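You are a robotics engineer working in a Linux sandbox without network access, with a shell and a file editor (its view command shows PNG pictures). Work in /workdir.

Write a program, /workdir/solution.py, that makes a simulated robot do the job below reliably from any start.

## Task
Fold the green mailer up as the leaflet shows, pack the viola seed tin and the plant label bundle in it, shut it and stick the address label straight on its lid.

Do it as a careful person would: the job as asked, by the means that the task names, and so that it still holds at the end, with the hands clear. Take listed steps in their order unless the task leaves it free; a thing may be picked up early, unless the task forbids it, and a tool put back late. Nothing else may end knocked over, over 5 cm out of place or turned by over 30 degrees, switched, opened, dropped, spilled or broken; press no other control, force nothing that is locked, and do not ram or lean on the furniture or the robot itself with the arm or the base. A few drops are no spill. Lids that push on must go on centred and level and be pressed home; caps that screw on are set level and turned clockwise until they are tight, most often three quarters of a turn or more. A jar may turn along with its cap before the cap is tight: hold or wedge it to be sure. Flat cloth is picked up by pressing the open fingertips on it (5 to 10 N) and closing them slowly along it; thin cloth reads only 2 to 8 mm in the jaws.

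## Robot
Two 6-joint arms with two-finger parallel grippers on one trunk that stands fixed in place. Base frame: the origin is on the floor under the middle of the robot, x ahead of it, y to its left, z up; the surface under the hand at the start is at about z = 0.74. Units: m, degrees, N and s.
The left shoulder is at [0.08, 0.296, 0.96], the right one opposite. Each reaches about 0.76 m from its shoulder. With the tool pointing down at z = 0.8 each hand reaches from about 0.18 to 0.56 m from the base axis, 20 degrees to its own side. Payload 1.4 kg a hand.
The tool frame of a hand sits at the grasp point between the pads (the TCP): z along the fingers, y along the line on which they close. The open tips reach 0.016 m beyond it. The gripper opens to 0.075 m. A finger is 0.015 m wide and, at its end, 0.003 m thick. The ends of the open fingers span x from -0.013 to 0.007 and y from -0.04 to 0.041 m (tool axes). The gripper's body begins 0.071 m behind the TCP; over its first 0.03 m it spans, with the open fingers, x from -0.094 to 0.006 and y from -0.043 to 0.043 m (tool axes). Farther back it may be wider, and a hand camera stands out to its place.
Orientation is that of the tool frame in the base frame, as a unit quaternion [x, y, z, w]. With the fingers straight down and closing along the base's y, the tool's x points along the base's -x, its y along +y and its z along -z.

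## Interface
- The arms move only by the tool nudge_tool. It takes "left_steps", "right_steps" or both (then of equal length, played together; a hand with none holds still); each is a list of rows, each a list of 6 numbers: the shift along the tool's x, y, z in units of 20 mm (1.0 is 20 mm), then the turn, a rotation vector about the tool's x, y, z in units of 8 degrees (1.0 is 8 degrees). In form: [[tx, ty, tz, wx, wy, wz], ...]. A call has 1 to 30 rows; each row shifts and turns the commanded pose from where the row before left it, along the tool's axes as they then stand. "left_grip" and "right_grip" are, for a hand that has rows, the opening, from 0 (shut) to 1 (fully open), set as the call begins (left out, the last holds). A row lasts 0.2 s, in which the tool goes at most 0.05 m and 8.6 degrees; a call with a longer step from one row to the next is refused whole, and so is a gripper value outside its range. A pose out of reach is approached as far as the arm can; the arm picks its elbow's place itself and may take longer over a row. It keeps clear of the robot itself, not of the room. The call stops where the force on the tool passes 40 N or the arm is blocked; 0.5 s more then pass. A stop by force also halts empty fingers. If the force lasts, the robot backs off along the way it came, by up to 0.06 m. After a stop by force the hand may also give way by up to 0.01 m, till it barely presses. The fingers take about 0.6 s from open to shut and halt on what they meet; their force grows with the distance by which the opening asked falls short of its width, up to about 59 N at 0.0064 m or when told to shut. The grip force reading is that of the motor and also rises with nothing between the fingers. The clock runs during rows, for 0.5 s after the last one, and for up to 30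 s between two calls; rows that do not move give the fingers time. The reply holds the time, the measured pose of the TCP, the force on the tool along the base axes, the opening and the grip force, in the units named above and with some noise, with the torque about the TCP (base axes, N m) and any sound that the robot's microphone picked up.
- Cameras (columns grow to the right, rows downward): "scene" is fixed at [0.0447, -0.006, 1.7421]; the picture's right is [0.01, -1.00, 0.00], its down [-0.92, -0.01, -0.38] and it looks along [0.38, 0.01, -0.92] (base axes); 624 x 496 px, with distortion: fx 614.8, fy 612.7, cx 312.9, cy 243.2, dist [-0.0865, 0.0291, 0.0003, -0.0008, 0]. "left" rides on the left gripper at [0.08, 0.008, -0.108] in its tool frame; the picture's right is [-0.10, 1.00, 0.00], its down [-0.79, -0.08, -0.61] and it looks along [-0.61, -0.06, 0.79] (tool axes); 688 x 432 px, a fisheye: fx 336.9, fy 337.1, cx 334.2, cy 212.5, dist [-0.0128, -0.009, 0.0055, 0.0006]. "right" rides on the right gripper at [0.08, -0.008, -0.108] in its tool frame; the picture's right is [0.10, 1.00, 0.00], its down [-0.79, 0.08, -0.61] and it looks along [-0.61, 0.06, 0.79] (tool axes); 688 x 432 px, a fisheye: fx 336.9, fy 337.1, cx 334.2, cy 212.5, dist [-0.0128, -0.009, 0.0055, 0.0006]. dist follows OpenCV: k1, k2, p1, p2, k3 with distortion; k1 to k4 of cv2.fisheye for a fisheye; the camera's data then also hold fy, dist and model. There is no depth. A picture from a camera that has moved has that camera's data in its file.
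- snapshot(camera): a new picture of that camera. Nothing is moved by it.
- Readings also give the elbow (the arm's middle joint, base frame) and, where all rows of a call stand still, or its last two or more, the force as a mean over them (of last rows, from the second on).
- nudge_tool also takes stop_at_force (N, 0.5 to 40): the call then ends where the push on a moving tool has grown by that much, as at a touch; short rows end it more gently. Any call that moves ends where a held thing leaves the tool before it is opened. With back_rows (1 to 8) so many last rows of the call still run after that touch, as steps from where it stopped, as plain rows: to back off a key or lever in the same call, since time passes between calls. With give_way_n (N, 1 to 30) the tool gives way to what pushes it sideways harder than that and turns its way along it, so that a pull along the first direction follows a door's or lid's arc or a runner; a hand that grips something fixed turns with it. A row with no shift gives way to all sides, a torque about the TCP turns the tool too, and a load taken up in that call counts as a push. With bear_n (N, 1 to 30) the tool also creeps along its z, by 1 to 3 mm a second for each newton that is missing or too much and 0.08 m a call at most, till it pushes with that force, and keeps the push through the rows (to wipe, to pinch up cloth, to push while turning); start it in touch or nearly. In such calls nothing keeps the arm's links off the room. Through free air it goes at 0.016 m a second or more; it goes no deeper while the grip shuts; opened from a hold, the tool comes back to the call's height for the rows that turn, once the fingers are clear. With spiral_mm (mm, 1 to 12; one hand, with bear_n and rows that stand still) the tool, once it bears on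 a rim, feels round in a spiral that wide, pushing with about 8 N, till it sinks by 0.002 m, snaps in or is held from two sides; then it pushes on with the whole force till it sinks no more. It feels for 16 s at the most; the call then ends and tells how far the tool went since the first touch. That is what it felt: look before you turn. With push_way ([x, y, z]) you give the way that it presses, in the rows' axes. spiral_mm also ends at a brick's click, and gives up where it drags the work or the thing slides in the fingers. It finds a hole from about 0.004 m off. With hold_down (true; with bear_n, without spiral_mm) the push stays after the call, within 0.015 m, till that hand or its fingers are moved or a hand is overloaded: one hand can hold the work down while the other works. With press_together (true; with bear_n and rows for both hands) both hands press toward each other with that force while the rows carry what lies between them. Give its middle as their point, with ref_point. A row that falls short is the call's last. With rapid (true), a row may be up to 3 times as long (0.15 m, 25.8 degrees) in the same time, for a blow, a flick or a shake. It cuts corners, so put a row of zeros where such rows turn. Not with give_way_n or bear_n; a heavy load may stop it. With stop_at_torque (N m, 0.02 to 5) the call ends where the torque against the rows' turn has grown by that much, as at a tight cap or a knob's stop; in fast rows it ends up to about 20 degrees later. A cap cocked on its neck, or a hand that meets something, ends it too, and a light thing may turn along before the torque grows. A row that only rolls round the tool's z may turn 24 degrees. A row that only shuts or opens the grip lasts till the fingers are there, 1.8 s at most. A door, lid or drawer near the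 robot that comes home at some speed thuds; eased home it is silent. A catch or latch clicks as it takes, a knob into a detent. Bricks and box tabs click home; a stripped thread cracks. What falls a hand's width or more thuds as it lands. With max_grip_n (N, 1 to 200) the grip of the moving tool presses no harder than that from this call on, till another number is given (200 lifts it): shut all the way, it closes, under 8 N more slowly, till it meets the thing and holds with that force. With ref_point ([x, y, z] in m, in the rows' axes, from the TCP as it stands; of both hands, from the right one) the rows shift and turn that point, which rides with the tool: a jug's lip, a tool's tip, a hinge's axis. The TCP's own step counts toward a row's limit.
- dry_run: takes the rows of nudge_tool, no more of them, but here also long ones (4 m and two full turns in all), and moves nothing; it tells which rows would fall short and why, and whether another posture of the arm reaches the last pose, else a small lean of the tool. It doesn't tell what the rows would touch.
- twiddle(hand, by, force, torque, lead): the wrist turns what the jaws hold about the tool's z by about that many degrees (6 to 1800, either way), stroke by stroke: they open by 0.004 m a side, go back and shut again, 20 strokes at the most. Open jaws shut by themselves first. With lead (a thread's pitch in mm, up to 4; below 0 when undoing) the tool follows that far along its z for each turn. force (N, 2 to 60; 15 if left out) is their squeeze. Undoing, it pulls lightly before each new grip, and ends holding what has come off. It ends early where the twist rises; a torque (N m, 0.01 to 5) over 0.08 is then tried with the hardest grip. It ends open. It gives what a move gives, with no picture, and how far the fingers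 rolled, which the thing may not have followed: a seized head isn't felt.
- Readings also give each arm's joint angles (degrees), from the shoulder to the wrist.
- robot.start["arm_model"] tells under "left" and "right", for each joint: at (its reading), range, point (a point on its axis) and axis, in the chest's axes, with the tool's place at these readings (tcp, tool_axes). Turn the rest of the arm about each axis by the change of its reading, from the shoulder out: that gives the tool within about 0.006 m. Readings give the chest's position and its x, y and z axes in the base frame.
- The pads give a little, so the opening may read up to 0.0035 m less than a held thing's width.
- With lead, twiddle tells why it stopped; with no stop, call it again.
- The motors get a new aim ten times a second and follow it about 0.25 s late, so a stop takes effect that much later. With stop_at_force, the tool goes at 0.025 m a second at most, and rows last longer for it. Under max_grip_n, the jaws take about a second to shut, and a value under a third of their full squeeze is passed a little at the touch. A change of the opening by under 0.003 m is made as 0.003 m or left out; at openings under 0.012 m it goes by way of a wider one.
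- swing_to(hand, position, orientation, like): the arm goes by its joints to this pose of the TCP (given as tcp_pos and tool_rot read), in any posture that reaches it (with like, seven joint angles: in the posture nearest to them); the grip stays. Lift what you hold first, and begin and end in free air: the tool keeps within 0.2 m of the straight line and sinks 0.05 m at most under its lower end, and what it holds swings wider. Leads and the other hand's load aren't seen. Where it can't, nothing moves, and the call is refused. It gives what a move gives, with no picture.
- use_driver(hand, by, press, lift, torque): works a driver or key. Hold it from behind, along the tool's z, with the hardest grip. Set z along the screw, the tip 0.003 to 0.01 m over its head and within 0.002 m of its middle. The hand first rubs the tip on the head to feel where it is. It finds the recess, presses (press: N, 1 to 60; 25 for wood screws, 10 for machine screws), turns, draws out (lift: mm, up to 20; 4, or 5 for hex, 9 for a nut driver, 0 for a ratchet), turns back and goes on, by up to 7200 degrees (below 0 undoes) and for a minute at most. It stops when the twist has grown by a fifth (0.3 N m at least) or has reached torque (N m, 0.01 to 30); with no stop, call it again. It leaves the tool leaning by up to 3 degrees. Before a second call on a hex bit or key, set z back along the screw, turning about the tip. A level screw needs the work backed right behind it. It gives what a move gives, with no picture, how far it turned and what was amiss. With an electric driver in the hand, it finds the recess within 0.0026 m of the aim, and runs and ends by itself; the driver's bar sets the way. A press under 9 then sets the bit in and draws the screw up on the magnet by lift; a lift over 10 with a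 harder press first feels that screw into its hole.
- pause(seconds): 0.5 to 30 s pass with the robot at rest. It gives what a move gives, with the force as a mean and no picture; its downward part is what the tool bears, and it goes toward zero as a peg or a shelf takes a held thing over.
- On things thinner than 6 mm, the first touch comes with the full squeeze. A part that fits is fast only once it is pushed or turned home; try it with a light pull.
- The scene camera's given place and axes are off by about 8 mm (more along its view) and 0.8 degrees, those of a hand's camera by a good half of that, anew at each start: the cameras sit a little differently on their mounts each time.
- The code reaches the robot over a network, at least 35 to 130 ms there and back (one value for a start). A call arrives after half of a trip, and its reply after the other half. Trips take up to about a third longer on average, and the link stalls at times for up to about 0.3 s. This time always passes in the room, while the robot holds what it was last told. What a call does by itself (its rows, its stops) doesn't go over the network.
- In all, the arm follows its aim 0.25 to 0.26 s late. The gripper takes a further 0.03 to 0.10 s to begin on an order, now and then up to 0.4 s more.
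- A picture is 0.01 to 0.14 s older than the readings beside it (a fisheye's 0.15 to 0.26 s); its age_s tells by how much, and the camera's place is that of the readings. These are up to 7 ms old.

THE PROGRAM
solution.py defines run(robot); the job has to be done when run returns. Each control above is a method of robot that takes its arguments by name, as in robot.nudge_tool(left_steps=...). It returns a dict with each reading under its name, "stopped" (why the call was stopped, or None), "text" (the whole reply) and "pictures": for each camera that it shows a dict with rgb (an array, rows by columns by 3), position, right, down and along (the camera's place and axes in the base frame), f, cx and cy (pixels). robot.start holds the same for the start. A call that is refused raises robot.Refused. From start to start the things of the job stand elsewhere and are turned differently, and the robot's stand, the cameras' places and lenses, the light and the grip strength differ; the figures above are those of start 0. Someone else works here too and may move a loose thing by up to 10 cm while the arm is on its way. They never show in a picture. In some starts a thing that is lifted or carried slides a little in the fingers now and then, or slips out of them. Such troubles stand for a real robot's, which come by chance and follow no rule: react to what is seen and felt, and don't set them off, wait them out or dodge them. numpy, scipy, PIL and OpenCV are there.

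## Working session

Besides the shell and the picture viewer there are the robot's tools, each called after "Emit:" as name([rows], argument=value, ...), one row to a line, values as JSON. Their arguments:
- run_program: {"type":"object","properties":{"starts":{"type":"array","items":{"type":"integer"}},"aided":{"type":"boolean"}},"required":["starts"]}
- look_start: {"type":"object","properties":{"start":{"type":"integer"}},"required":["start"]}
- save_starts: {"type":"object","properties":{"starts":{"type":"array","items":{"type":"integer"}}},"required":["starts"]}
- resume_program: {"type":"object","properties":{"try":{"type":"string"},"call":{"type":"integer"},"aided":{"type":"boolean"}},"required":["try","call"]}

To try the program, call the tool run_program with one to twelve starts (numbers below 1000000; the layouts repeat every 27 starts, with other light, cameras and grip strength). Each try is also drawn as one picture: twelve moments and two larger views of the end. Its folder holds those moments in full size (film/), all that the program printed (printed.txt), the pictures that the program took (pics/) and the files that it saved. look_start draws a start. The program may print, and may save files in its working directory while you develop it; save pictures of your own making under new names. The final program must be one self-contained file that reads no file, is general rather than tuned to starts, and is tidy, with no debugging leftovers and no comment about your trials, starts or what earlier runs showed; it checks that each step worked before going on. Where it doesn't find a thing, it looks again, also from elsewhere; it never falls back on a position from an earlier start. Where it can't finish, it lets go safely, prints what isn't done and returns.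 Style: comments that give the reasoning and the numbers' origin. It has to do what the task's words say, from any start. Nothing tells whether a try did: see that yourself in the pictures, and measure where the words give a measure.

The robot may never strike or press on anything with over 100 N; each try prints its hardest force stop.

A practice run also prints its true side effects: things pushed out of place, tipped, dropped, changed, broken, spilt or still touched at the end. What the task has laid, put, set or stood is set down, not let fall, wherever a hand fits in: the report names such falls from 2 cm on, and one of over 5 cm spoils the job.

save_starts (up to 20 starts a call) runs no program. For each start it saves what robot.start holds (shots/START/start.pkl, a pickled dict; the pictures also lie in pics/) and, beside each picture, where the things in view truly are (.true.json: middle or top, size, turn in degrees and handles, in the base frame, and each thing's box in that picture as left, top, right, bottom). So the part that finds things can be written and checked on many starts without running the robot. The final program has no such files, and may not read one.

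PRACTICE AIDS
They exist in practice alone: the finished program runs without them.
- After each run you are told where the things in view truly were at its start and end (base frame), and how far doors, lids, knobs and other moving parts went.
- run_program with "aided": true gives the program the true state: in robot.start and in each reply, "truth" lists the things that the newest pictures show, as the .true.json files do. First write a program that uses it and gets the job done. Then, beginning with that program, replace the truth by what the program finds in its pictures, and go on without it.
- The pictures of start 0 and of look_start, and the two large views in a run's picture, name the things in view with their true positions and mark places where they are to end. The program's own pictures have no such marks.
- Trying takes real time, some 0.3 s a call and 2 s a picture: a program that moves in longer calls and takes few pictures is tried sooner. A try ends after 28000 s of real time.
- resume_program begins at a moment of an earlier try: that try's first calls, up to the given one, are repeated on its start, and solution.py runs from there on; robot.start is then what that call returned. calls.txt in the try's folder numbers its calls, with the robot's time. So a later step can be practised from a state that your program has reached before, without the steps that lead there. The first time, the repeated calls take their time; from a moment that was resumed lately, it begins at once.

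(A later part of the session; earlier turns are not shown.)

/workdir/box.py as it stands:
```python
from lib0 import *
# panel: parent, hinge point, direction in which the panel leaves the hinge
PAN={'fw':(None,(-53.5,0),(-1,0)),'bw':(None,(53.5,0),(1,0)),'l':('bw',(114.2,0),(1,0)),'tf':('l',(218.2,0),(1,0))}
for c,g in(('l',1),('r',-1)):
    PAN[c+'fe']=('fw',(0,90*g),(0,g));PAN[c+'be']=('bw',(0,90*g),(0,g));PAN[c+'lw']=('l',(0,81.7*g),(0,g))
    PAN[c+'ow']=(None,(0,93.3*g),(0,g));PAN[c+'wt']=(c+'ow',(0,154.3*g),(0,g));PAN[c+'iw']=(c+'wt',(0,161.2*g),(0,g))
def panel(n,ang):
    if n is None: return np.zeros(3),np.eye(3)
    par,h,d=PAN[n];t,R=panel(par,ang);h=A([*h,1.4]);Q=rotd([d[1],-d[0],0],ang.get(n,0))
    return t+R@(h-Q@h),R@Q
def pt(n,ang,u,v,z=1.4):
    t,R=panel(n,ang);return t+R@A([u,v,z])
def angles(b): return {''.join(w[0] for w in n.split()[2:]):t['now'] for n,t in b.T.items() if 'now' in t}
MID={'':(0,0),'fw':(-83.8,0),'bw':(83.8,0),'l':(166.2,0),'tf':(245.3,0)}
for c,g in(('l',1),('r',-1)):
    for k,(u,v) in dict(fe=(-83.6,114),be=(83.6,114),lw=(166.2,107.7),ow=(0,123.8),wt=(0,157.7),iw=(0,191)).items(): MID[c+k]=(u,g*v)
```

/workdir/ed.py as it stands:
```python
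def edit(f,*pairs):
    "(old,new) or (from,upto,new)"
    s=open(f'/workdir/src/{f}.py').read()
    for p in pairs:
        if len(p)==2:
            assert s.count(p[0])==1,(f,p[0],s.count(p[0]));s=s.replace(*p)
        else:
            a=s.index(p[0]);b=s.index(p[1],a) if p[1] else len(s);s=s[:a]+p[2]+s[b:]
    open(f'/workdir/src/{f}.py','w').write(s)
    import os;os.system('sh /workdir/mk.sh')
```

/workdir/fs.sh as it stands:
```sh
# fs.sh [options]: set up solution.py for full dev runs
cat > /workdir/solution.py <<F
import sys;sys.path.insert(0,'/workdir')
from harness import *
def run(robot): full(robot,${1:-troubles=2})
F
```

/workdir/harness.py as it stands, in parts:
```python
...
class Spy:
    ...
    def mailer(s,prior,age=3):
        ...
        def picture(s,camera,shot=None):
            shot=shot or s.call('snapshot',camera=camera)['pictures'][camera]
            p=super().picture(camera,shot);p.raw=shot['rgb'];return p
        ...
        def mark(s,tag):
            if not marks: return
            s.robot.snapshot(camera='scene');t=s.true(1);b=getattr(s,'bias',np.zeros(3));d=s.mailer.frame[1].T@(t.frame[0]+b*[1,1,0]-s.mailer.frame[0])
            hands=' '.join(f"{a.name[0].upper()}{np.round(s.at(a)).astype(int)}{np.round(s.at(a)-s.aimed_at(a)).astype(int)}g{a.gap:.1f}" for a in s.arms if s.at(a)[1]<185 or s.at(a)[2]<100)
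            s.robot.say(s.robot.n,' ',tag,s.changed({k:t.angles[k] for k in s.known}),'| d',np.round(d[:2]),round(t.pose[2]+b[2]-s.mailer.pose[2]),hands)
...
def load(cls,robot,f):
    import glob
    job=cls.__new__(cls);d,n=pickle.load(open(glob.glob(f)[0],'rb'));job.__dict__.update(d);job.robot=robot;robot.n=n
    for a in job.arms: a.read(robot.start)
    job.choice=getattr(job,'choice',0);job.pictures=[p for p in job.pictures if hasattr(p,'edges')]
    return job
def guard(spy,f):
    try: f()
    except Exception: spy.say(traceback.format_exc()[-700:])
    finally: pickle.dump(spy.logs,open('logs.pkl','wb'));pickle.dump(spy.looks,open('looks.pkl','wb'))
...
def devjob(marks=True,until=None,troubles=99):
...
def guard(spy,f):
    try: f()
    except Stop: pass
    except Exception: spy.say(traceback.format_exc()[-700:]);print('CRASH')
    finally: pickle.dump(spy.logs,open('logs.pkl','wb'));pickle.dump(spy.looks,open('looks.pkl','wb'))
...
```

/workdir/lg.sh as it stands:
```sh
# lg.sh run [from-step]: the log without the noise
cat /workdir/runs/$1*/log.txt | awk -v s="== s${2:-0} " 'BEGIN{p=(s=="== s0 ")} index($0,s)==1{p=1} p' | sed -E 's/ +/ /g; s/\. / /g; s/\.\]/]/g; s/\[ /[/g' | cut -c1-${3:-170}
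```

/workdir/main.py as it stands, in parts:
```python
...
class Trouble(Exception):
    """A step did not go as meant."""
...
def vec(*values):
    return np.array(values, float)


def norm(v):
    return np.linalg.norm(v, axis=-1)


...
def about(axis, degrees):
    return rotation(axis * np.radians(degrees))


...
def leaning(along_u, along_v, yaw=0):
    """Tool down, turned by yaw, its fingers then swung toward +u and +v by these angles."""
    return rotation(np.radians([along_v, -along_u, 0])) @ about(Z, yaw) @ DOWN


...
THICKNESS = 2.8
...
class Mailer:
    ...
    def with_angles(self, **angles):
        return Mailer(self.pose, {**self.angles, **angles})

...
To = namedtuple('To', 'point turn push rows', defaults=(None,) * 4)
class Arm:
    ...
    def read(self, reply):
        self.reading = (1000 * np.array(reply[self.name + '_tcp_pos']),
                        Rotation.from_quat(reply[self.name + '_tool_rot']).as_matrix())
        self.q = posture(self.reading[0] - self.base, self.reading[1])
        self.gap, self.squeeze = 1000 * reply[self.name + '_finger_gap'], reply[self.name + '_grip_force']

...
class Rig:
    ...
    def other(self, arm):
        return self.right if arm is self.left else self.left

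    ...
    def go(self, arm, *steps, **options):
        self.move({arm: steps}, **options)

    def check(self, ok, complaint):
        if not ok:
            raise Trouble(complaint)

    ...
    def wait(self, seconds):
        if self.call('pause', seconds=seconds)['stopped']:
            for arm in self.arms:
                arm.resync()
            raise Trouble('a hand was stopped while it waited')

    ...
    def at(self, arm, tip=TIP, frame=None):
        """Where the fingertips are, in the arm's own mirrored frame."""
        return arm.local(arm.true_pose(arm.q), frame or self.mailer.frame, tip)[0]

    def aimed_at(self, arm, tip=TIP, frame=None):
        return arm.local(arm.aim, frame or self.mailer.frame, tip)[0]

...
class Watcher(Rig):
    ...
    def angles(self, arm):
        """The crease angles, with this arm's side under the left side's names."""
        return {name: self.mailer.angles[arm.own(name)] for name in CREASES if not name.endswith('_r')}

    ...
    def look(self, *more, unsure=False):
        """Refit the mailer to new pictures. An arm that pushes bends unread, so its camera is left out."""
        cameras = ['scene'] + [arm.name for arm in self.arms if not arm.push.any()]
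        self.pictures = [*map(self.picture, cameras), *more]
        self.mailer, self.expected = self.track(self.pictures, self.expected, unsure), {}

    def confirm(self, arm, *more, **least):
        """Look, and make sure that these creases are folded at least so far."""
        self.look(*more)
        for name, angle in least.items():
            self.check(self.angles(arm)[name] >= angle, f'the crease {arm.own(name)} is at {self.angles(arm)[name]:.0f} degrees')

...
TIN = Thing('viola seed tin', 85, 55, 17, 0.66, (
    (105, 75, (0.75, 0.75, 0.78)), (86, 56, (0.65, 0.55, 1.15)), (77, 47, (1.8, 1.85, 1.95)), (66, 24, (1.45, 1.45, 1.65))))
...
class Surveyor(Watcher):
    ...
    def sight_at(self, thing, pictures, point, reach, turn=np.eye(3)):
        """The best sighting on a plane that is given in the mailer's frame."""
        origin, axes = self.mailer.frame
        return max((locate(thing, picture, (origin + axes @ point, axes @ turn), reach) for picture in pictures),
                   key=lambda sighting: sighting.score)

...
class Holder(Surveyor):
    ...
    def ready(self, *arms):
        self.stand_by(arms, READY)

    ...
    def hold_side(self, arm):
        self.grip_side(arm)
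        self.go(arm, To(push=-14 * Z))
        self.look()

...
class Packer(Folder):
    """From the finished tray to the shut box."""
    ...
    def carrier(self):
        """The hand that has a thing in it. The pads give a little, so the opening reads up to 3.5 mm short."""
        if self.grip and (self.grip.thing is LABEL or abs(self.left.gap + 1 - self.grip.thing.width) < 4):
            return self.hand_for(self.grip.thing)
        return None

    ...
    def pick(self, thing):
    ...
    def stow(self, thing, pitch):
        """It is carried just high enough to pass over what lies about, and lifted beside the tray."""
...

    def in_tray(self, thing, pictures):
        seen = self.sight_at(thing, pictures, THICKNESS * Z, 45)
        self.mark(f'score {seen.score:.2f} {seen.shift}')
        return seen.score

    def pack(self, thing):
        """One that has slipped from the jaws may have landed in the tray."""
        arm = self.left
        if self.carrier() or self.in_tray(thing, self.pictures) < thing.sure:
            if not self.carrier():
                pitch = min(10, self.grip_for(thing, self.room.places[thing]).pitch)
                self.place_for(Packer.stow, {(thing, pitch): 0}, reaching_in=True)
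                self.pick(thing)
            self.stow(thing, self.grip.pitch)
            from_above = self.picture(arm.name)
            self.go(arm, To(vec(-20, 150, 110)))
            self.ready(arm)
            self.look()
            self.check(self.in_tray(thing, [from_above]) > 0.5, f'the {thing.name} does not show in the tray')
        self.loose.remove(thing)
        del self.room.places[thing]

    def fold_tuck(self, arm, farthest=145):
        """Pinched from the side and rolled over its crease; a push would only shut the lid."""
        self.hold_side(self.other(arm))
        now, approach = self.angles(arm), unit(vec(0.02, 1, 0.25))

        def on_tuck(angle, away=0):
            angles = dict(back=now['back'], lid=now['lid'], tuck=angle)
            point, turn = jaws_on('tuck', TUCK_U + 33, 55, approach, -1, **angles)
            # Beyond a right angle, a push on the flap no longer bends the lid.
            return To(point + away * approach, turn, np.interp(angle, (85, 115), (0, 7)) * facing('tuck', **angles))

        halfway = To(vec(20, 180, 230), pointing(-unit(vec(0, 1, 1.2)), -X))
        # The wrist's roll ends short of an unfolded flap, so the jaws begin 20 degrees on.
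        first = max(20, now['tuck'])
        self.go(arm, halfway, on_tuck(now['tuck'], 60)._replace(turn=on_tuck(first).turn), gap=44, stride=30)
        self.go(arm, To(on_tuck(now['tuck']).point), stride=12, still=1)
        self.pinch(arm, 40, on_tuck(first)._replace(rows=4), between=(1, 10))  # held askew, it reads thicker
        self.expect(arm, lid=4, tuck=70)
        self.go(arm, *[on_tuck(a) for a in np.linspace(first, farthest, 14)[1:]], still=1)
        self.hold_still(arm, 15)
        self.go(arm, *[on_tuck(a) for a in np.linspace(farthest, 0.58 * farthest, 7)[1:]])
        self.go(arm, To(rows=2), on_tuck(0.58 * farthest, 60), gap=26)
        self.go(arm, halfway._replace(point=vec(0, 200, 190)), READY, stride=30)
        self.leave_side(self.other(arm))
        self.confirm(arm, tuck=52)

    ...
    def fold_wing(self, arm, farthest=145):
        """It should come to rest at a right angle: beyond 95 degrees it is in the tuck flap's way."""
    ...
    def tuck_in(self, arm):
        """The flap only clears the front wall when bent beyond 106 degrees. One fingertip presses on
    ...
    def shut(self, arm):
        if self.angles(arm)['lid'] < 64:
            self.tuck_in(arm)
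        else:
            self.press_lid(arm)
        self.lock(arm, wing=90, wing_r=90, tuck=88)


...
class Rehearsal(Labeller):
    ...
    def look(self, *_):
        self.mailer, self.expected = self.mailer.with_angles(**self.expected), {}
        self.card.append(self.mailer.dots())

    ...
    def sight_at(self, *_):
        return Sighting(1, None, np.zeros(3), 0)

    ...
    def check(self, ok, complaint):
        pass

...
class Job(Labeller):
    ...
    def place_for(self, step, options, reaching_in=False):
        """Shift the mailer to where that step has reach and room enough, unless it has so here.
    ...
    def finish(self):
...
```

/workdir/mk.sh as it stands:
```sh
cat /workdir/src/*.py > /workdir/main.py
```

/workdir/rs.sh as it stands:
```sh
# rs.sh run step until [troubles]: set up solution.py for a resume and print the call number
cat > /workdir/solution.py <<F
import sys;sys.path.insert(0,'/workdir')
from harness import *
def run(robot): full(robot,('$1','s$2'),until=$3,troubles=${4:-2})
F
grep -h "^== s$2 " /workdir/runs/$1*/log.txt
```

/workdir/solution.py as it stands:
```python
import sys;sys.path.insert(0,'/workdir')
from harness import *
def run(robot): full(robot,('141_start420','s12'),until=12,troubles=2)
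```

```bash
cd /workdir && python - <<'E'
from ed import edit
edit('8_pack',
('''        self.grip = None

    def grip_for(''','''        self.grip = None
        self.sweeps = {arm.name: 0 for arm in self.arms}  # of each wing
        self.catches = 0  # how often a wing has caught on its side wall

    def grip_for('''),
('''    def fold_wing(self, arm, farthest=145):
        """It should come to rest at a right angle: beyond 95 degrees it is in the tuck flap's way."""
        self.hold_side(self.other(arm))
''','''    def fold_wing(self, arm):
        """It should come to rest at a right angle: under 85 degrees its edge lands on the side wall,
        and beyond 97 it is in the tuck flap's way. So each further sweep goes just a little farther."""
        farthest = 149 + 7 * min(self.sweeps[arm.name], 2)
        self.hold_side(self.other(arm))
'''),
('''        self.mark('wing')
        self.wait(15)
''','''        self.mark('wing')
        self.wait(15)
        self.sweeps = {**self.sweeps, arm.name: self.sweeps[arm.name] + 1}
'''),
("self.confirm(arm, wing=80)","self.confirm(arm, wing=87 - 2 * self.sweeps[arm.name] // 2 + 1)"),
('''        self.mark('60')
''','''        self.mark('60')
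        # A free lid keeps the hand up by 5 to 14 mm. To force one that is held up would crush the
        # flap's crease, whose spring is all that keeps the lid shut.
        if self.at(arm)[2] > self.aimed_at(arm)[2] + 17 and self.catches < 2:
            self.catches += 1
            raise Trouble('a wing caught on its side wall')
'''),
('''        if self.angles(arm)['lid'] < 64:
            self.tuck_in(arm)
''','''        if self.angles(arm)['lid'] < 64:
            widest = min(self.arms, key=lambda hand: self.angles(hand)['wing'])
            if self.angles(widest)['wing'] < 85 + 3 * self.catches:
                self.fold_wing(widest)
            self.tuck_in(arm)
'''))
edit('8_pack',("self.confirm(arm, wing=87 - 2 * self.sweeps[arm.name] // 2 + 1)","self.confirm(arm, wing=87 if self.sweeps[arm.name] < 2 else 82)"))
E
grep -n "def load" -A6 harness.py | head -12; sed -n 1,223p src/3_arm.py | grep -n "def \|^[A-Z_]* = " | head -60
```

```text
86:def load(cls,robot,f):
87-    import glob
88-    job=cls.__new__(cls);d,n=pickle.load(open(glob.glob(f)[0],'rb'));job.__dict__.update(d);job.robot=robot;robot.n=n
89-    for a in job.arms: a.read(robot.start)
90-    job.choice=getattr(job,'choice',0);job.pictures=[p for p in job.pictures if hasattr(p,'edges')]
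91-    return job
92-def guard(spy,f):
6:ELBOW_KINK = np.radians(13.76)  # the elbow's reading when the arm is straight
7:WRIST_TO_TCP = vec(44, 0, 166.4)
9:JOINT_LOW = np.radians([-146, -86, 28, -86.5, -86.5, -116.5])
10:JOINT_HIGH = np.radians([146, 116, 173, 86.5, 86.5, 116.5])
13:JOINT_STIFFNESS = 1000 * vec(64, 64, 64, 16, 10, 7.7)
14:JOINT_SAG = np.radians([0, 0.18, 0.22, -0.1, 0, 0])
15:JOINT_LAG = np.radians([0.23, 0.25, 0.57, 0.58, 0.45, 0.35])
16:SHOULDER_LAG = np.radians(0.0008)  # more per mm of lever of elbow, wrist and hand together
18:TIP = vec(-3, 0, 15.5)  # between the ends of the fingers, in tool axes
19:OPEN = 75.0
21:HAND_BALLS = np.array([[x, y, -93, 32] for x in (-70, -18) for y in (-20, 20)] + [[-44, 0, -155, 35], [88, 0, -118, 25]])
22:MOTOR_RADIUS = 30
23:FINGER_BALLS = [(-3, 1, 10, 7), (-17, 4, -24, 17)]  # y is counted from the pad
25:GUARD_BALLS = np.array([[85, 0, -115, 33], [-53, 0, -50, 87], [-33, 0, 0, 63], [-47, 0, -169, 50]])
28:def linkage(q):
39:def posture(tcp, tool):
59:def leeway(q):
64:def chest_guards(tcp, tool):
80:    def __init__(self, name, start):
92:    def own(self, name):
96:    def read(self, reply):
102:    def resync(self, sent=None):
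107:    def told_pose(self, q):
111:    def true_pose(self, q, errors=None):
117:    def true_camera(self, q, errors=None):
122:    def motor(self, tcp, tool):
127:    def balls(self, q):
134:    def chest_room(self, guards):
136:        def corner(out, up):
143:    def joints_at(self, step, frame, tip=TIP):
148:    def joints_of(self, picture):
153:    def joints_for(self, tcp, tool):
157:    def deflection(self, q, push, tip):
165:    def solve(self, point, tool, tip, push):
167:        def crowding(q):
170:        def misses(q):
185:    def command(self, q, push, tip):
195:    def goal(self, step, frame, tip):
202:    def plan(self, steps, frame, tip, stride):
219:    def local(self, pose, frame, tip):
```

```bash
cd /workdir && python - <<'E'
from ed import edit
edit('8_pack',
('''    def in_tray(self, thing, pictures):''','''    def fold_tuck(''','''    def in_tray(self, thing, pictures):
        seen = self.sight_at(thing, pictures, THICKNESS * Z, 45)
        self.mark(f'score {seen.score:.2f} {seen.shift}')
        return seen

    def leave_tray(self, arm):
        self.go(arm, To(vec(-20, 150, 110)))
        self.ready(arm)
        self.look()

    def push_tin_home(self, arm):
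        """Against the back wall its middle is at u = 24; short of 16 it lies in the bundle's berth."""
        for _ in range(3):
            score, _, (u, v, _), _ = self.in_tray(TIN, self.pictures)
            if score < 0.6 or u > 16:
                return
            start, turn = vec(max(u - 38, -34), np.clip(v, -25, 25), 12), leaning(0, -10, -90)
            end = vec(-8, *start[1:])
            self.go(arm, To(vec(-20, 150, 110), turn), To(start + 80 * Z), gap=0, stride=25)
            self.go(arm, To(start), To(end, about(Y, -12) @ turn, rows=5), stride=10, still=1)
            self.mark('pushed')
            self.go(arm, To(end - 6 * X), To(end + vec(-20, 0, 85)), stride=12)
            self.leave_tray(arm)

    def pack(self, thing):
        """One that has slipped from the jaws may have landed in the tray."""
        arm = self.left
        if self.carrier() or self.in_tray(thing, self.pictures).score < thing.sure:
            if not self.carrier():
                pitch = min(10, self.grip_for(thing, self.room.places[thing]).pitch)
                self.place_for(Packer.stow, {(thing, pitch): 0}, reaching_in=True)
                self.pick(thing)
            self.stow(thing, self.grip.pitch)
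            from_above = self.picture(arm.name)
            self.leave_tray(arm)
            self.check(self.in_tray(thing, [from_above]).score > 0.5, f'the {thing.name} does not show in the tray')
        if thing is TIN:
            self.push_tin_home(arm)
        self.loose.remove(thing)
        del self.room.places[thing]

'''))
s=open('harness.py').read()
s=s.replace("    job.choice=getattr(job,'choice',0);","    job.sweeps=getattr(job,'sweeps',dict(left=int(job.mailer.angles['wing']>60),right=int(job.mailer.angles['wing_r']>60)));job.catches=getattr(job,'catches',0)\n    job.choice=getattr(job,'choice',0);")
open('harness.py','w').write(s)
E
grep -n "in_tray" src/*.py; sh rs.sh 141_start418 8 9
```

```text
src/8_pack.py:115:    def in_tray(self, thing, pictures):
src/8_pack.py:128:            score, _, (u, v, _), _ = self.in_tray(TIN, self.pictures)
src/8_pack.py:142:        if self.carrier() or self.in_tray(thing, self.pictures).score < thing.sure:
src/8_pack.py:150:            self.check(self.in_tray(thing, [from_above]).score > 0.5, f'the {thing.name} does not show in the tray')
== s8 pack the seed tin call 369 clock 747.2 MB 457
```

Emit:
resume_program(try="141_start418", call=369, aided=true)

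```text
start 418: the program ran to its end; ended at 890 s after 88 calls; force stops 0; side effects: viola seed tin was let fall 5 cm into its place; picture: runs/143_start418/film.png
truly, at the start (base frame, m): green mailer middle [0.351, 0.188, 0.741], turned -94.0 degrees; viola seed tin middle [0.361, 0.48, 0.748], turned 113.0 degrees; green mailer inside top [0.355, 0.188, 0.743], turned -94.0 degrees; plant label bundle middle [0.606, 0.406, 0.748], turned -110.0 degrees; address label middle [0.612, -0.243, 0.815], turned -65.0 degrees; green mailer left wall top middle [0.363, 0.345, 0.741], turned to 0.0 degrees (shut 90.0, open 0.0); green mailer left inner wall middle [0.366, 0.379, 0.741], turned to 0.0 degrees (shut 90.0, open 0.0); green mailer right front ear middle [0.26, 0.081, 0.741], turned to -0.0 degrees (shut 90.0, open 0.0); green mailer left outer wall middle [0.361, 0.312, 0.741], turned to -0.0 degrees (shut 90.0, open 0.0); green mailer right wall top middle [0.339, 0.031, 0.741], turned to 0.0 degrees (shut 90.0, open 0.0); green mailer right inner wall middle [0.337, -0.003, 0.741], turned to 0.0 degrees (shut 90.0, open 0.0); green mailer right outer wall middle [0.342, 0.064, 0.741], turned to -0.0 degrees (shut 90.0, open 0.0); green mailer left front ear middle [0.278, 0.307, 0.741], turned to -0.0 degrees (shut 90.0, open 0.0); green mailer left back ear middle [0.442, 0.295, 0.741], turned to 0.0 degrees (shut 90.0, open 0.0); green mailer right back ear middle [0.425, 0.069, 0.741], turned to 0.0 degrees (shut 90.0, open 0.0); green mailer front wall middle [0.268, 0.194, 0.741], turned to -0.0 degrees (shut 90.0, open 0.0)
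truly, at the end (base frame, m): green mailer middle [0.393, -0.044, 0.741], turned -73.0 degrees; viola seed tin middle [0.421, -0.055, 0.751], turned -75.0 degrees; green mailer inside top [0.397, -0.042, 0.743], turned -73.0 degrees; plant label bundle middle [0.375, -0.063, 0.751], turned 108.0 degrees; address label middle [0.612, -0.243, 0.815], turned -65.0 degrees; green mailer left lid wing middle [0.419, 0.073, 0.855], turned to -4.5 degrees (shut 90.0, open 0.0); green mailer right lid wing middle [0.478, -0.127, 0.855], turned to -0.6 degrees (shut 90.0, open 0.0); green mailer right wall top middle [0.419, -0.13, 0.803], turned to 83.2 degrees (shut 90.0, open 0.0); green mailer left wall top middle [0.367, 0.043, 0.803], turned to 84.2 degrees (shut 90.0, open 0.0); green mailer right outer wall middle [0.42, -0.133, 0.772], turned to 89.6 degrees (shut 90.0, open 0.0); green mailer left outer wall middle [0.366, 0.046, 0.772], turned to 89.6 degrees (shut 90.0, open 0.0); green mailer right inner wall middle [0.418, -0.126, 0.773], turned to 96.1 degrees (shut 90.0, open 0.0); green mailer left inner wall middle [0.368, 0.039, 0.773], turned to 95.1 degrees (shut 90.0, open 0.0); green mailer right back ear middle [0.448, -0.121, 0.771], turned to 89.5 degrees (shut 90.0, open 0.0); green mailer lid middle [0.448, -0.027, 0.854], turned to -2.4 degrees (shut 90.0, open 0.0); green mailer tuck flap middle [0.452, -0.026, 0.933], turned to 0.0 degrees (shut 90.0, open 0.0)
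truly, parts that move: green mailer left wall top turns from 90 (shut) to 0 (open) degrees: 0 at the start, 0 to 92.3 on the way, 84.2 at the end; green mailer left inner wall turns from 90 (shut) to 0 (open) degrees: 0 at the start, -0.1 to 110.6 on the way, 95.1 at the end; green mailer right front ear turns from 90 (shut) to 0 (open) degrees: -0 at the start, -34.4 to 147.3 on the way, 89.5 at the end; green mailer left outer wall turns from 90 (shut) to 0 (open) degrees: -0 at the start, -0 to 90.3 on the way, 89.6 at the end; green mailer right wall top turns from 90 (shut) to 0 (open) degrees: 0 at the start, -0.2 to 99.5 on the way, 83.2 at the end; green mailer right inner wall turns from 90 (shut) to 0 (open) degrees: 0 at the start, -0.1 to 111 on the way, 96.1 at the end; green mailer right outer wall turns from 90 (shut) to 0 (open) degrees: -0 at the start, -7 to 90.4 on the way, 89.6 at the end; green mailer left front ear turns from 90 (shut) to 0 (open) degrees: -0 at the start, -35.9 to 159.3 on the way, 89.5 at the end
386 While trying to pack the seed tin: the viola seed tin slipped from the jaws.
```

```bash
cd /workdir && sh lg.sh 143_start418 | head -40; python - <<'E'
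import pickle,numpy as np
L=pickle.load(open('/workdir/runs/143_start418/logs.pkl','rb'))
for name,k,r,n in L:
    if 381<=n<=386: print(n,name,{a:b for a,b in r.items() if a in('clock','left_tcp_pos','left_force','left_finger_gap','left_grip_force','stopped')},len(k.get('left_steps',[])))
E
grep -h -i "let fall\|slip" runs/1[0-4]*/printed.txt | sort | uniq -c | sort -rn | head; grep -l "slipped from the jaws" runs/1[0-4]*/log.txt
```

```text
== s8 pack the seed tin call 369 clock 0 MB 104
370 score 0.32 [8.7 -19.7 0 ] liw=94 lwt=85 | d [-2 -0] 0 
373 hover [-5 1.1 0 ] 0.01 fw=89 | d [-2 0] 0 L[-41 460 98][2 1 3]g74.4
377 gripped score 0.69 [-0 -1.5 0 ] 0 | d [-2 0] 0 L[-51 480 8][-2 1 1]g54.2
383 above score 0.53 [2.2 8.1 0 ] -87 | d [-2 0] 0 L[-4 -10 85][-2 0 -2]g54.2
 ! 384 stopped in row 5 (left hand): the held thing left the tool; the commanded pose is now the measured one
386 seated | d [-2 0] 0 L[15 -21 22][0 -3 6]g0.0
386 TROUBLE While trying to pack the seed tin: the viola seed tin slipped from the jaws.
405 LOOK [425 1 1] lwt=82 liw=98
406 score 0.76 [14.8 -21 0 ] liw=94 lwt=85 | d [-0 -0] 0 
407 score 0.76 [14.8 -21 0 ] | d [-0 -0] 0 
410 pushed | d [-0 -0] 0 L[-10 -21 13][-2 0 1]g0.0
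416 LOOK [426 1 1] fw=92 lwt=82 liw=98
417 score 0.74 [19.9 -17.7 0 ] liw=94 lwt=85 | d [-2 0] 0 
== s9 pack the label bundle call 417 clock 829.4 MB 149
418 score 0.24 [10.2 -6.2 0 ] | d [-2 0] 0 
 plan [426 1 1] Llid=9
 plan -> [400 -45 16]
423 pinched fw=89 | d [-1 -3] 0 L[-11 87 32][4 -2 2]g9.0
431 LOOK [401 -46 16] fw=92 lwt=82 liw=98
434 hover [4.9 2.4 0 ] -0.17 fw=89 | d [-1 -0] 0 L[309 355 95][1 -1 1]g44.0
437 hover [-1.5 -1.2 0 ] -0.01 | d [-1 -0] 0 L[300 352 93][1 -2 3]g44.0
441 gripped score 0.64 [6.5 -5.5 0 ] 1 | d [-1 -0] 0 L[336 362 12][4 -3 5]g22.3
446 above score 0.64 [-0.1 3 -0 ] -89 liw=95 | d [-1 -1] 0 L[-21 -6 81][0 -1 -1]g21.7
448 seated | d [-1 -1] 0 L[-26 -8 12][-1 0 3]g21.4
456 LOOK [401 -47 17] liw=98
457 score 0.74 [-22.9 -10.2 0 ] liw=95 | d [-1 -0] 0 
381 nudge_tool {'stopped': None, 'clock': 772.5, 'left_tcp_pos': [0.4134, 0.0083, 0.8396], 'left_force': [-1.2, 1.7, -0.1], 'left_finger_gap': 0.0542, 'left_grip_force': 22.8} 12
382 snapshot {'stopped': None} 0
383 snapshot {'stopped': None} 0
384 nudge_tool {'stopped': 'stopped in row 5 (left hand): the held thing left the tool; the commanded pose is now the measured one', 'clock': 774.7, 'left_tcp_pos': [0.4219, -0.0003, 0.8032], 'left_force': [2.3, -1.5, -0.4], 'left_finger_gap': 0.0341, 'left_grip_force': 0.1} 12
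385 nudge_tool {'stopped': None, 'clock': 776.8, 'left_tcp_pos': [0.4318, -0.0031, 0.776], 'left_force': [-0.9, 0.5, 2.4], 'left_finger_gap': 0.0, 'left_grip_force': 28.0} 8
386 snapshot {'stopped': None} 0
      2 386 While trying to pack the seed tin: the viola seed tin slipped from the jaws.
      1 433 While trying to pack the seed tin: the viola seed tin slipped from the jaws.
      1 414 While trying to pack the seed tin: the viola seed tin slipped from the jaws.
      1 406 While trying to pack the seed tin: the viola seed tin slipped from the jaws.
      1 405 While trying to pack the seed tin: the viola seed tin slipped from the jaws.
runs/106_start20/log.txt
runs/115_start38/log.txt
runs/121_start318/log.txt
runs/141_start418/log.txt
runs/143_start418/log.txt
```

```bash
cd /workdir && cat > w8.py <<'E'
"the carried thing in the tool's frame, call by call"
import pickle,numpy as np,sys,glob
from scipy.spatial.transform import Rotation as R
np.set_printoptions(precision=1,suppress=True)
for run in sys.argv[2:]:
  for d in sorted(glob.glob(f'/workdir/runs/{run}*')):
    L=pickle.load(open(d+'/logs.pkl','rb'));out=[];key=sys.argv[1];w=54 if key=='tin' else 21.4
    for name,k,r,n in L:
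        if name=='nudge_tool' and 'left_steps' in k and (abs(r['left_finger_gap']*1000-w)<2 and r['left_grip_force']>8 or out and 'held' in str(r['stopped']) and n==last+1):
            for t in r.get('truth',[]):
                if key in t['name'] and 'plant' not in key:
                    p=(np.array(t['centre'])-r['left_tcp_pos'])@R.from_quat(r['left_tool_rot']).as_matrix()*1000
                    if np.linalg.norm(p)<80: out.append(f"{n}:{p.round().astype(int)}z{t['centre'][2]*1000-748:.0f}".replace('  ',' ').replace('[ ','['));last=n
    print(d.split('/')[-1],*out)
E
python w8.py tin 141 133 106_start20 115_start38 121_start318
```

```text
141_start417 395:[-3 -3 15]z0 398:[-3 -1 16]z38 399:[-3 -1 16]z37 400:[-3 -2 17]z78 401:[1 -2 18]z78 404:[0 -3 18]z10
141_start418 375:[-3 -2 15]z0 378:[-3 3 14]z35 379:[-3 1 15]z35 380:[-6 0 15]z76 381:[-6 -2 19]z74
141_start419 374:[-6 0 11]z0 377:[-1 3 10]z41 378:[-1 2 12]z81 379:[0 4 12]z81 382:[-1 2 11]z11
141_start420 517:[-5 -4 17]z0 520:[-3 -3 15]z39 521:[-3 -3 16]z80 522:[-1 -3 18]z78 525:[-1 -4 17]z10
141_start421 445:[1 1 14]z0 448:[7 3 15]z39 449:[7 2 17]z77 450:[11 7 16]z78 453:[9 5 14]z10
141_start422 428:[-3 -5 13]z0 431:[2 -2 13]z39 432:[1 -3 15]z79 433:[8 2 14]z79 436:[6 1 13]z10
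141_start423 367:[-3 2 12]z0 370:[-3 0 11]z40 371:[-3 0 12]z81 372:[-1 0 14]z81 375:[-2 -1 13]z10
141_start424 425:[-11 -1 18]z0 428:[-11  0 17]z35 429:[-11 -1 17]z76 430:[-11 -1 20]z69 433:[-12 -2 19]z9
133_start409 367:[-8 6 18]z0 370:[7 0 22]z37 371:[8 0 23]z36 372:[7 -1 25]z78 373:[16 5 26]z75 376:[15 3 25]z10
133_start410 380:[-5 -2 10]z0 383:[-8 1 9]z40 384:[-8 0 9]z40 385:[-8 0 9]z82 386:[-9 -3 13]z80 389:[-10 -4 13]z10
133_start411 370:[-7 0 10]z1 373:[-6 -3 13]z41 374:[-6 -4 12]z83 375:[-5 -4 15]z81 378:[-5 -6 14]z10
133_start412 450:[-7 1 16]z0 453:[-7 0 14]z38 454:[-7 -1 15]z77 455:[-8 -1 15]z77 458:[-9 -2 15]z10
133_start413 411:[1 0 12]z0 414:[1 -1 11]z38 415:[1 -1 12]z79 416:[4 -1 14]z77 419:[2 -2 13]z10
133_start414 386:[-2 -2 16]z0 389:[5 -4 19]z34 390:[7 -3 19]z35 391:[7 -4 20]z75 392:[12 0 22]z75 395:[12 -2 21]z9
133_start415 376:[-6 0 12]z0 379:[-10 -4 10]z39 380:[-10 -4 10]z80 381:[-9 -5 12]z79 384:[-10 -7 11]z10
133_start416 373:[-5 1 12]z0 376:[-3 -1 10]z38 377:[-4 -2 11]z80 378:[-5 -2 17]z78 381:[-6 -3 17]z10
106_start20 406:[-9 0 14]z0 437:[-4 -1 14]z0 439:[-5 -1 13]z37 440:[-5 -1 14]z80 441:[-5 -2 15]z78 443:[-6 -3 15]z10
115_start38 402:[-6 0 13]z0 430:[-4 1 14]z0 433:[-3 -1 12]z37 434:[-3 -2 13]z79 435:[-5 -2 15]z78 438:[-4 -3 15]z10
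121_start318 401:[-8 -1 16]z0 429:[-9 -1 16]z1 457:[-9 -1 15]z0 460:[-6 1 16]z37 461:[-5 0 17]z79 462:[-1 4 16]z81 465:[-3 3 16]z9
```

```bash
cd /workdir && cat > solution.py <<'E'
import sys;sys.path.insert(0,'/workdir')
from harness import *
def run(robot):
    spy=Spy(robot);J=devjob(until=13,troubles=4)
    def f():
        j=load(J,spy,'/workdir/runs/141_start420/s13.ck');j.mailer=j.mailer.with_angles(wing=88);j.finish()
    guard(spy,f)
E
```

```text
(no output)
```

Emit:
resume_program(try="141_start420", call=685, aided=true)

```text
start 420: the program ran to its end; ended at 1465 s after 69 calls; force stops 0; side effects: none; picture: runs/144_start420/film.png
truly, at the start (base frame, m): green mailer middle [0.365, 0.149, 0.741], turned -111.0 degrees; viola seed tin middle [0.273, 0.47, 0.748], turned -131.0 degrees; green mailer inside top [0.368, 0.147, 0.743], turned -111.0 degrees; plant label bundle middle [0.537, 0.429, 0.748], turned -106.0 degrees; address label middle [0.515, -0.128, 0.815], turned -94.0 degrees; green mailer right wall top middle [0.308, 0.002, 0.741], turned to 0.0 degrees (shut 90.0, open 0.0); green mailer right outer wall middle [0.32, 0.033, 0.741], turned to -0.0 degrees (shut 90.0, open 0.0); green mailer right front ear middle [0.247, 0.073, 0.741], turned to -0.0 degrees (shut 90.0, open 0.0); green mailer right inner wall middle [0.296, -0.03, 0.741], turned to 0.0 degrees (shut 90.0, open 0.0); green mailer right back ear middle [0.401, 0.013, 0.741], turned to 0.0 degrees (shut 90.0, open 0.0); green mailer front wall middle [0.286, 0.179, 0.741], turned to 0.0 degrees (shut 90.0, open 0.0); cover card middle [0.358, 0.635, 0.751], turned -89.0 degrees; pink blotter middle [0.273, 0.635, 0.751], turned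 -91.0 degrees; green mailer left inner wall middle [0.433, 0.327, 0.741], turned to 0.0 degrees (shut 90.0, open 0.0); green mailer left front ear middle [0.328, 0.284, 0.741], turned to -0.0 degrees (shut 90.0, open 0.0); batten rest middle [0.406, 0.635, 0.744], turned -90.0 degrees
truly, at the end (base frame, m): address label middle [0.515, -0.128, 0.815], turned -94.0 degrees; green mailer left wall top middle [0.381, 0.146, 0.802], turned to 93.5 degrees (shut 90.0, open 0.0); green mailer right wall top middle [0.405, -0.033, 0.803], turned to 79.7 degrees (shut 90.0, open 0.0); green mailer left outer wall middle [0.381, 0.149, 0.772], turned to 89.6 degrees (shut 90.0, open 0.0); green mailer left inner wall middle [0.382, 0.142, 0.772], turned to 85.8 degrees (shut 90.0, open 0.0); green mailer left lid wing middle [0.384, 0.134, 0.778], turned to 99.7 degrees (shut 90.0, open 0.0); green mailer right outer wall middle [0.405, -0.036, 0.772], turned to 89.6 degrees (shut 90.0, open 0.0); green mailer right inner wall middle [0.404, -0.029, 0.774], turned to 99.5 degrees (shut 90.0, open 0.0); label feeder middle [0.556, -0.131, 0.777], turned -94.0 degrees; green mailer lid middle [0.393, 0.056, 0.8], turned to 91.0 degrees (shut 90.0, open 0.0); green mailer tuck flap middle [0.342, 0.05, 0.771], turned to 88.6 degrees (shut 90.0, open 0.0); green mailer front wall middle [0.339, 0.049, 0.772], turned to 89.2 degrees (shut 90.0, open 0.0); green mailer back wall middle [0.445, 0.063, 0.772], turned to 91.2 degrees (shut 90.0, open 0.0); leaflet middle [0.756, 0.108, 0.873], turned -94.0 degrees; cover card middle [0.358, 0.635, 0.751], turned -89.0 degrees; batten rest middle [0.406, 0.635, 0.744], turned -90.0 degrees
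truly, parts that move: green mailer right wall top turns from 90 (shut) to 0 (open) degrees: 0 at the start, 0 to 80.4 on the way, 79.7 at the end; green mailer right outer wall turns from 90 (shut) to 0 (open) degrees: -0 at the start, -0 to 90.4 on the way, 89.6 at the end; green mailer right front ear turns from 90 (shut) to 0 (open) degrees: -0 at the start, -0 to -0 on the way, -0 at the end; green mailer right inner wall turns from 90 (shut) to 0 (open) degrees: 0 at the start, 0 to 100 on the way, 99.5 at the end; green mailer right back ear turns from 90 (shut) to 0 (open) degrees: 0 at the start, 0 to 90 on the way, 89.5 at the end; green mailer front wall turns from 90 (shut) to 0 (open) degrees: 0 at the start, 0 to 89.6 on the way, 89.2 at the end; green mailer left inner wall turns from 90 (shut) to 0 (open) degrees: 0 at the start, 0 to 91.4 on the way, 85.8 at the end; green mailer left front ear turns from 90 (shut) to 0 (open) degrees: -0 at the start, -0 to -0 on the way, -0 at the end
695 While trying to shut the lid: a wing caught on its side wall.
```

```bash
cd /workdir && sh lg.sh 144_start420 | head -60
```

```text
== s13 shut the lid call 685 clock 0 MB 104
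688 press l=6 liw=91 llw=78 tf=123 lwt=88 | d [1 0] 0 L[29 8 142][-8 4 -17]g39.8
690 43 l=21 | d [-2 -1] -1 L[1 7 128][13 2 4]g40.3
 ! 691 stopped in row 3 (left hand): the held thing left the tool; the commanded pose is now the measured one
693 fork l=23 tf=140 | d [-9 -3] 0 L[-3 5 124][13 0 10]g27.5
695 60 l=26 liw=85 tf=146 lwt=95 | d [-9 -3] 0 L[-3 4 119][21 -1 21]g27.7
695 TROUBLE While trying to shut the lid: a wing caught on its side wall.
714 LOOK [384 45 8] fw=88 l=11 tf=87 llw=85 rlw=97 lwt=82 liw=98 ERR rlw=97(90)
718 pinched rlw=89 llw=80 tf=105 lwt=94 | d [5 4] 0 R[-21 87 44][3 -3 4]g8.8
721 LOOK [390 50 9] l=7 tf=88 llw=86 rlw=95 lwt=82 ERR tf=88(114) llw=86(80)
724 wing l=1 rlw=89 liw=86 llw=167 tf=109 lwt=94 | d [-2 -0] 0 L[42 50 118][11 2 5]g0.0 R[-32 91 40][1 -3 -1]g8.8
732 LOOK [392 51 7] fw=92 l=8 tf=86 llw=101 lwt=82 liw=98
735 press l=17 liw=86 tf=116 lwt=94 | d [-0 1] 0 L[15 9 139][-14 5 -16]g40.0
737 43 l=26 | d [-0 1] 0 L[-4 8 126][7 4 1]g40.3
739 fork l=45 | d [3 1] -1 L[-17 8 115][-3 4 0]g27.5
741 60 l=58 | d [3 1] -1 L[-27 9 98][-4 4 -1]g27.3
743 in l=77 tf=107 | d [5 0] -1 L[-34 8 72][-5 3 -6]g27.3
745 half l=83 tf=96 | d [5 0] -1 L[-36 8 66][0 4 -8]g34.3
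747 upright | d [3 1] 0 L[-47 10 72][-1 6 -9]g52.4
749 pressed l=91 fw=89 tf=88 | d [3 1] 0 L[-49 8 61][-2 4 -6]g52.4
754 LOOK [396 52 7] tf=110 lwt=82 liw=98 ERR tf=110(89)
```

```bash
cd /workdir && python - <<'E'
from ed import edit
edit('8_pack',("farthest = 149 + 7 * min(self.sweeps[arm.name], 2)","farthest = 151 + 6 * min(self.sweeps[arm.name], 2)"),("and beyond 97 it is","and beyond 100 it is"))
E
cp -r src old/src_1820; sh fs.sh troubles=4
```

```text
(no output)
```

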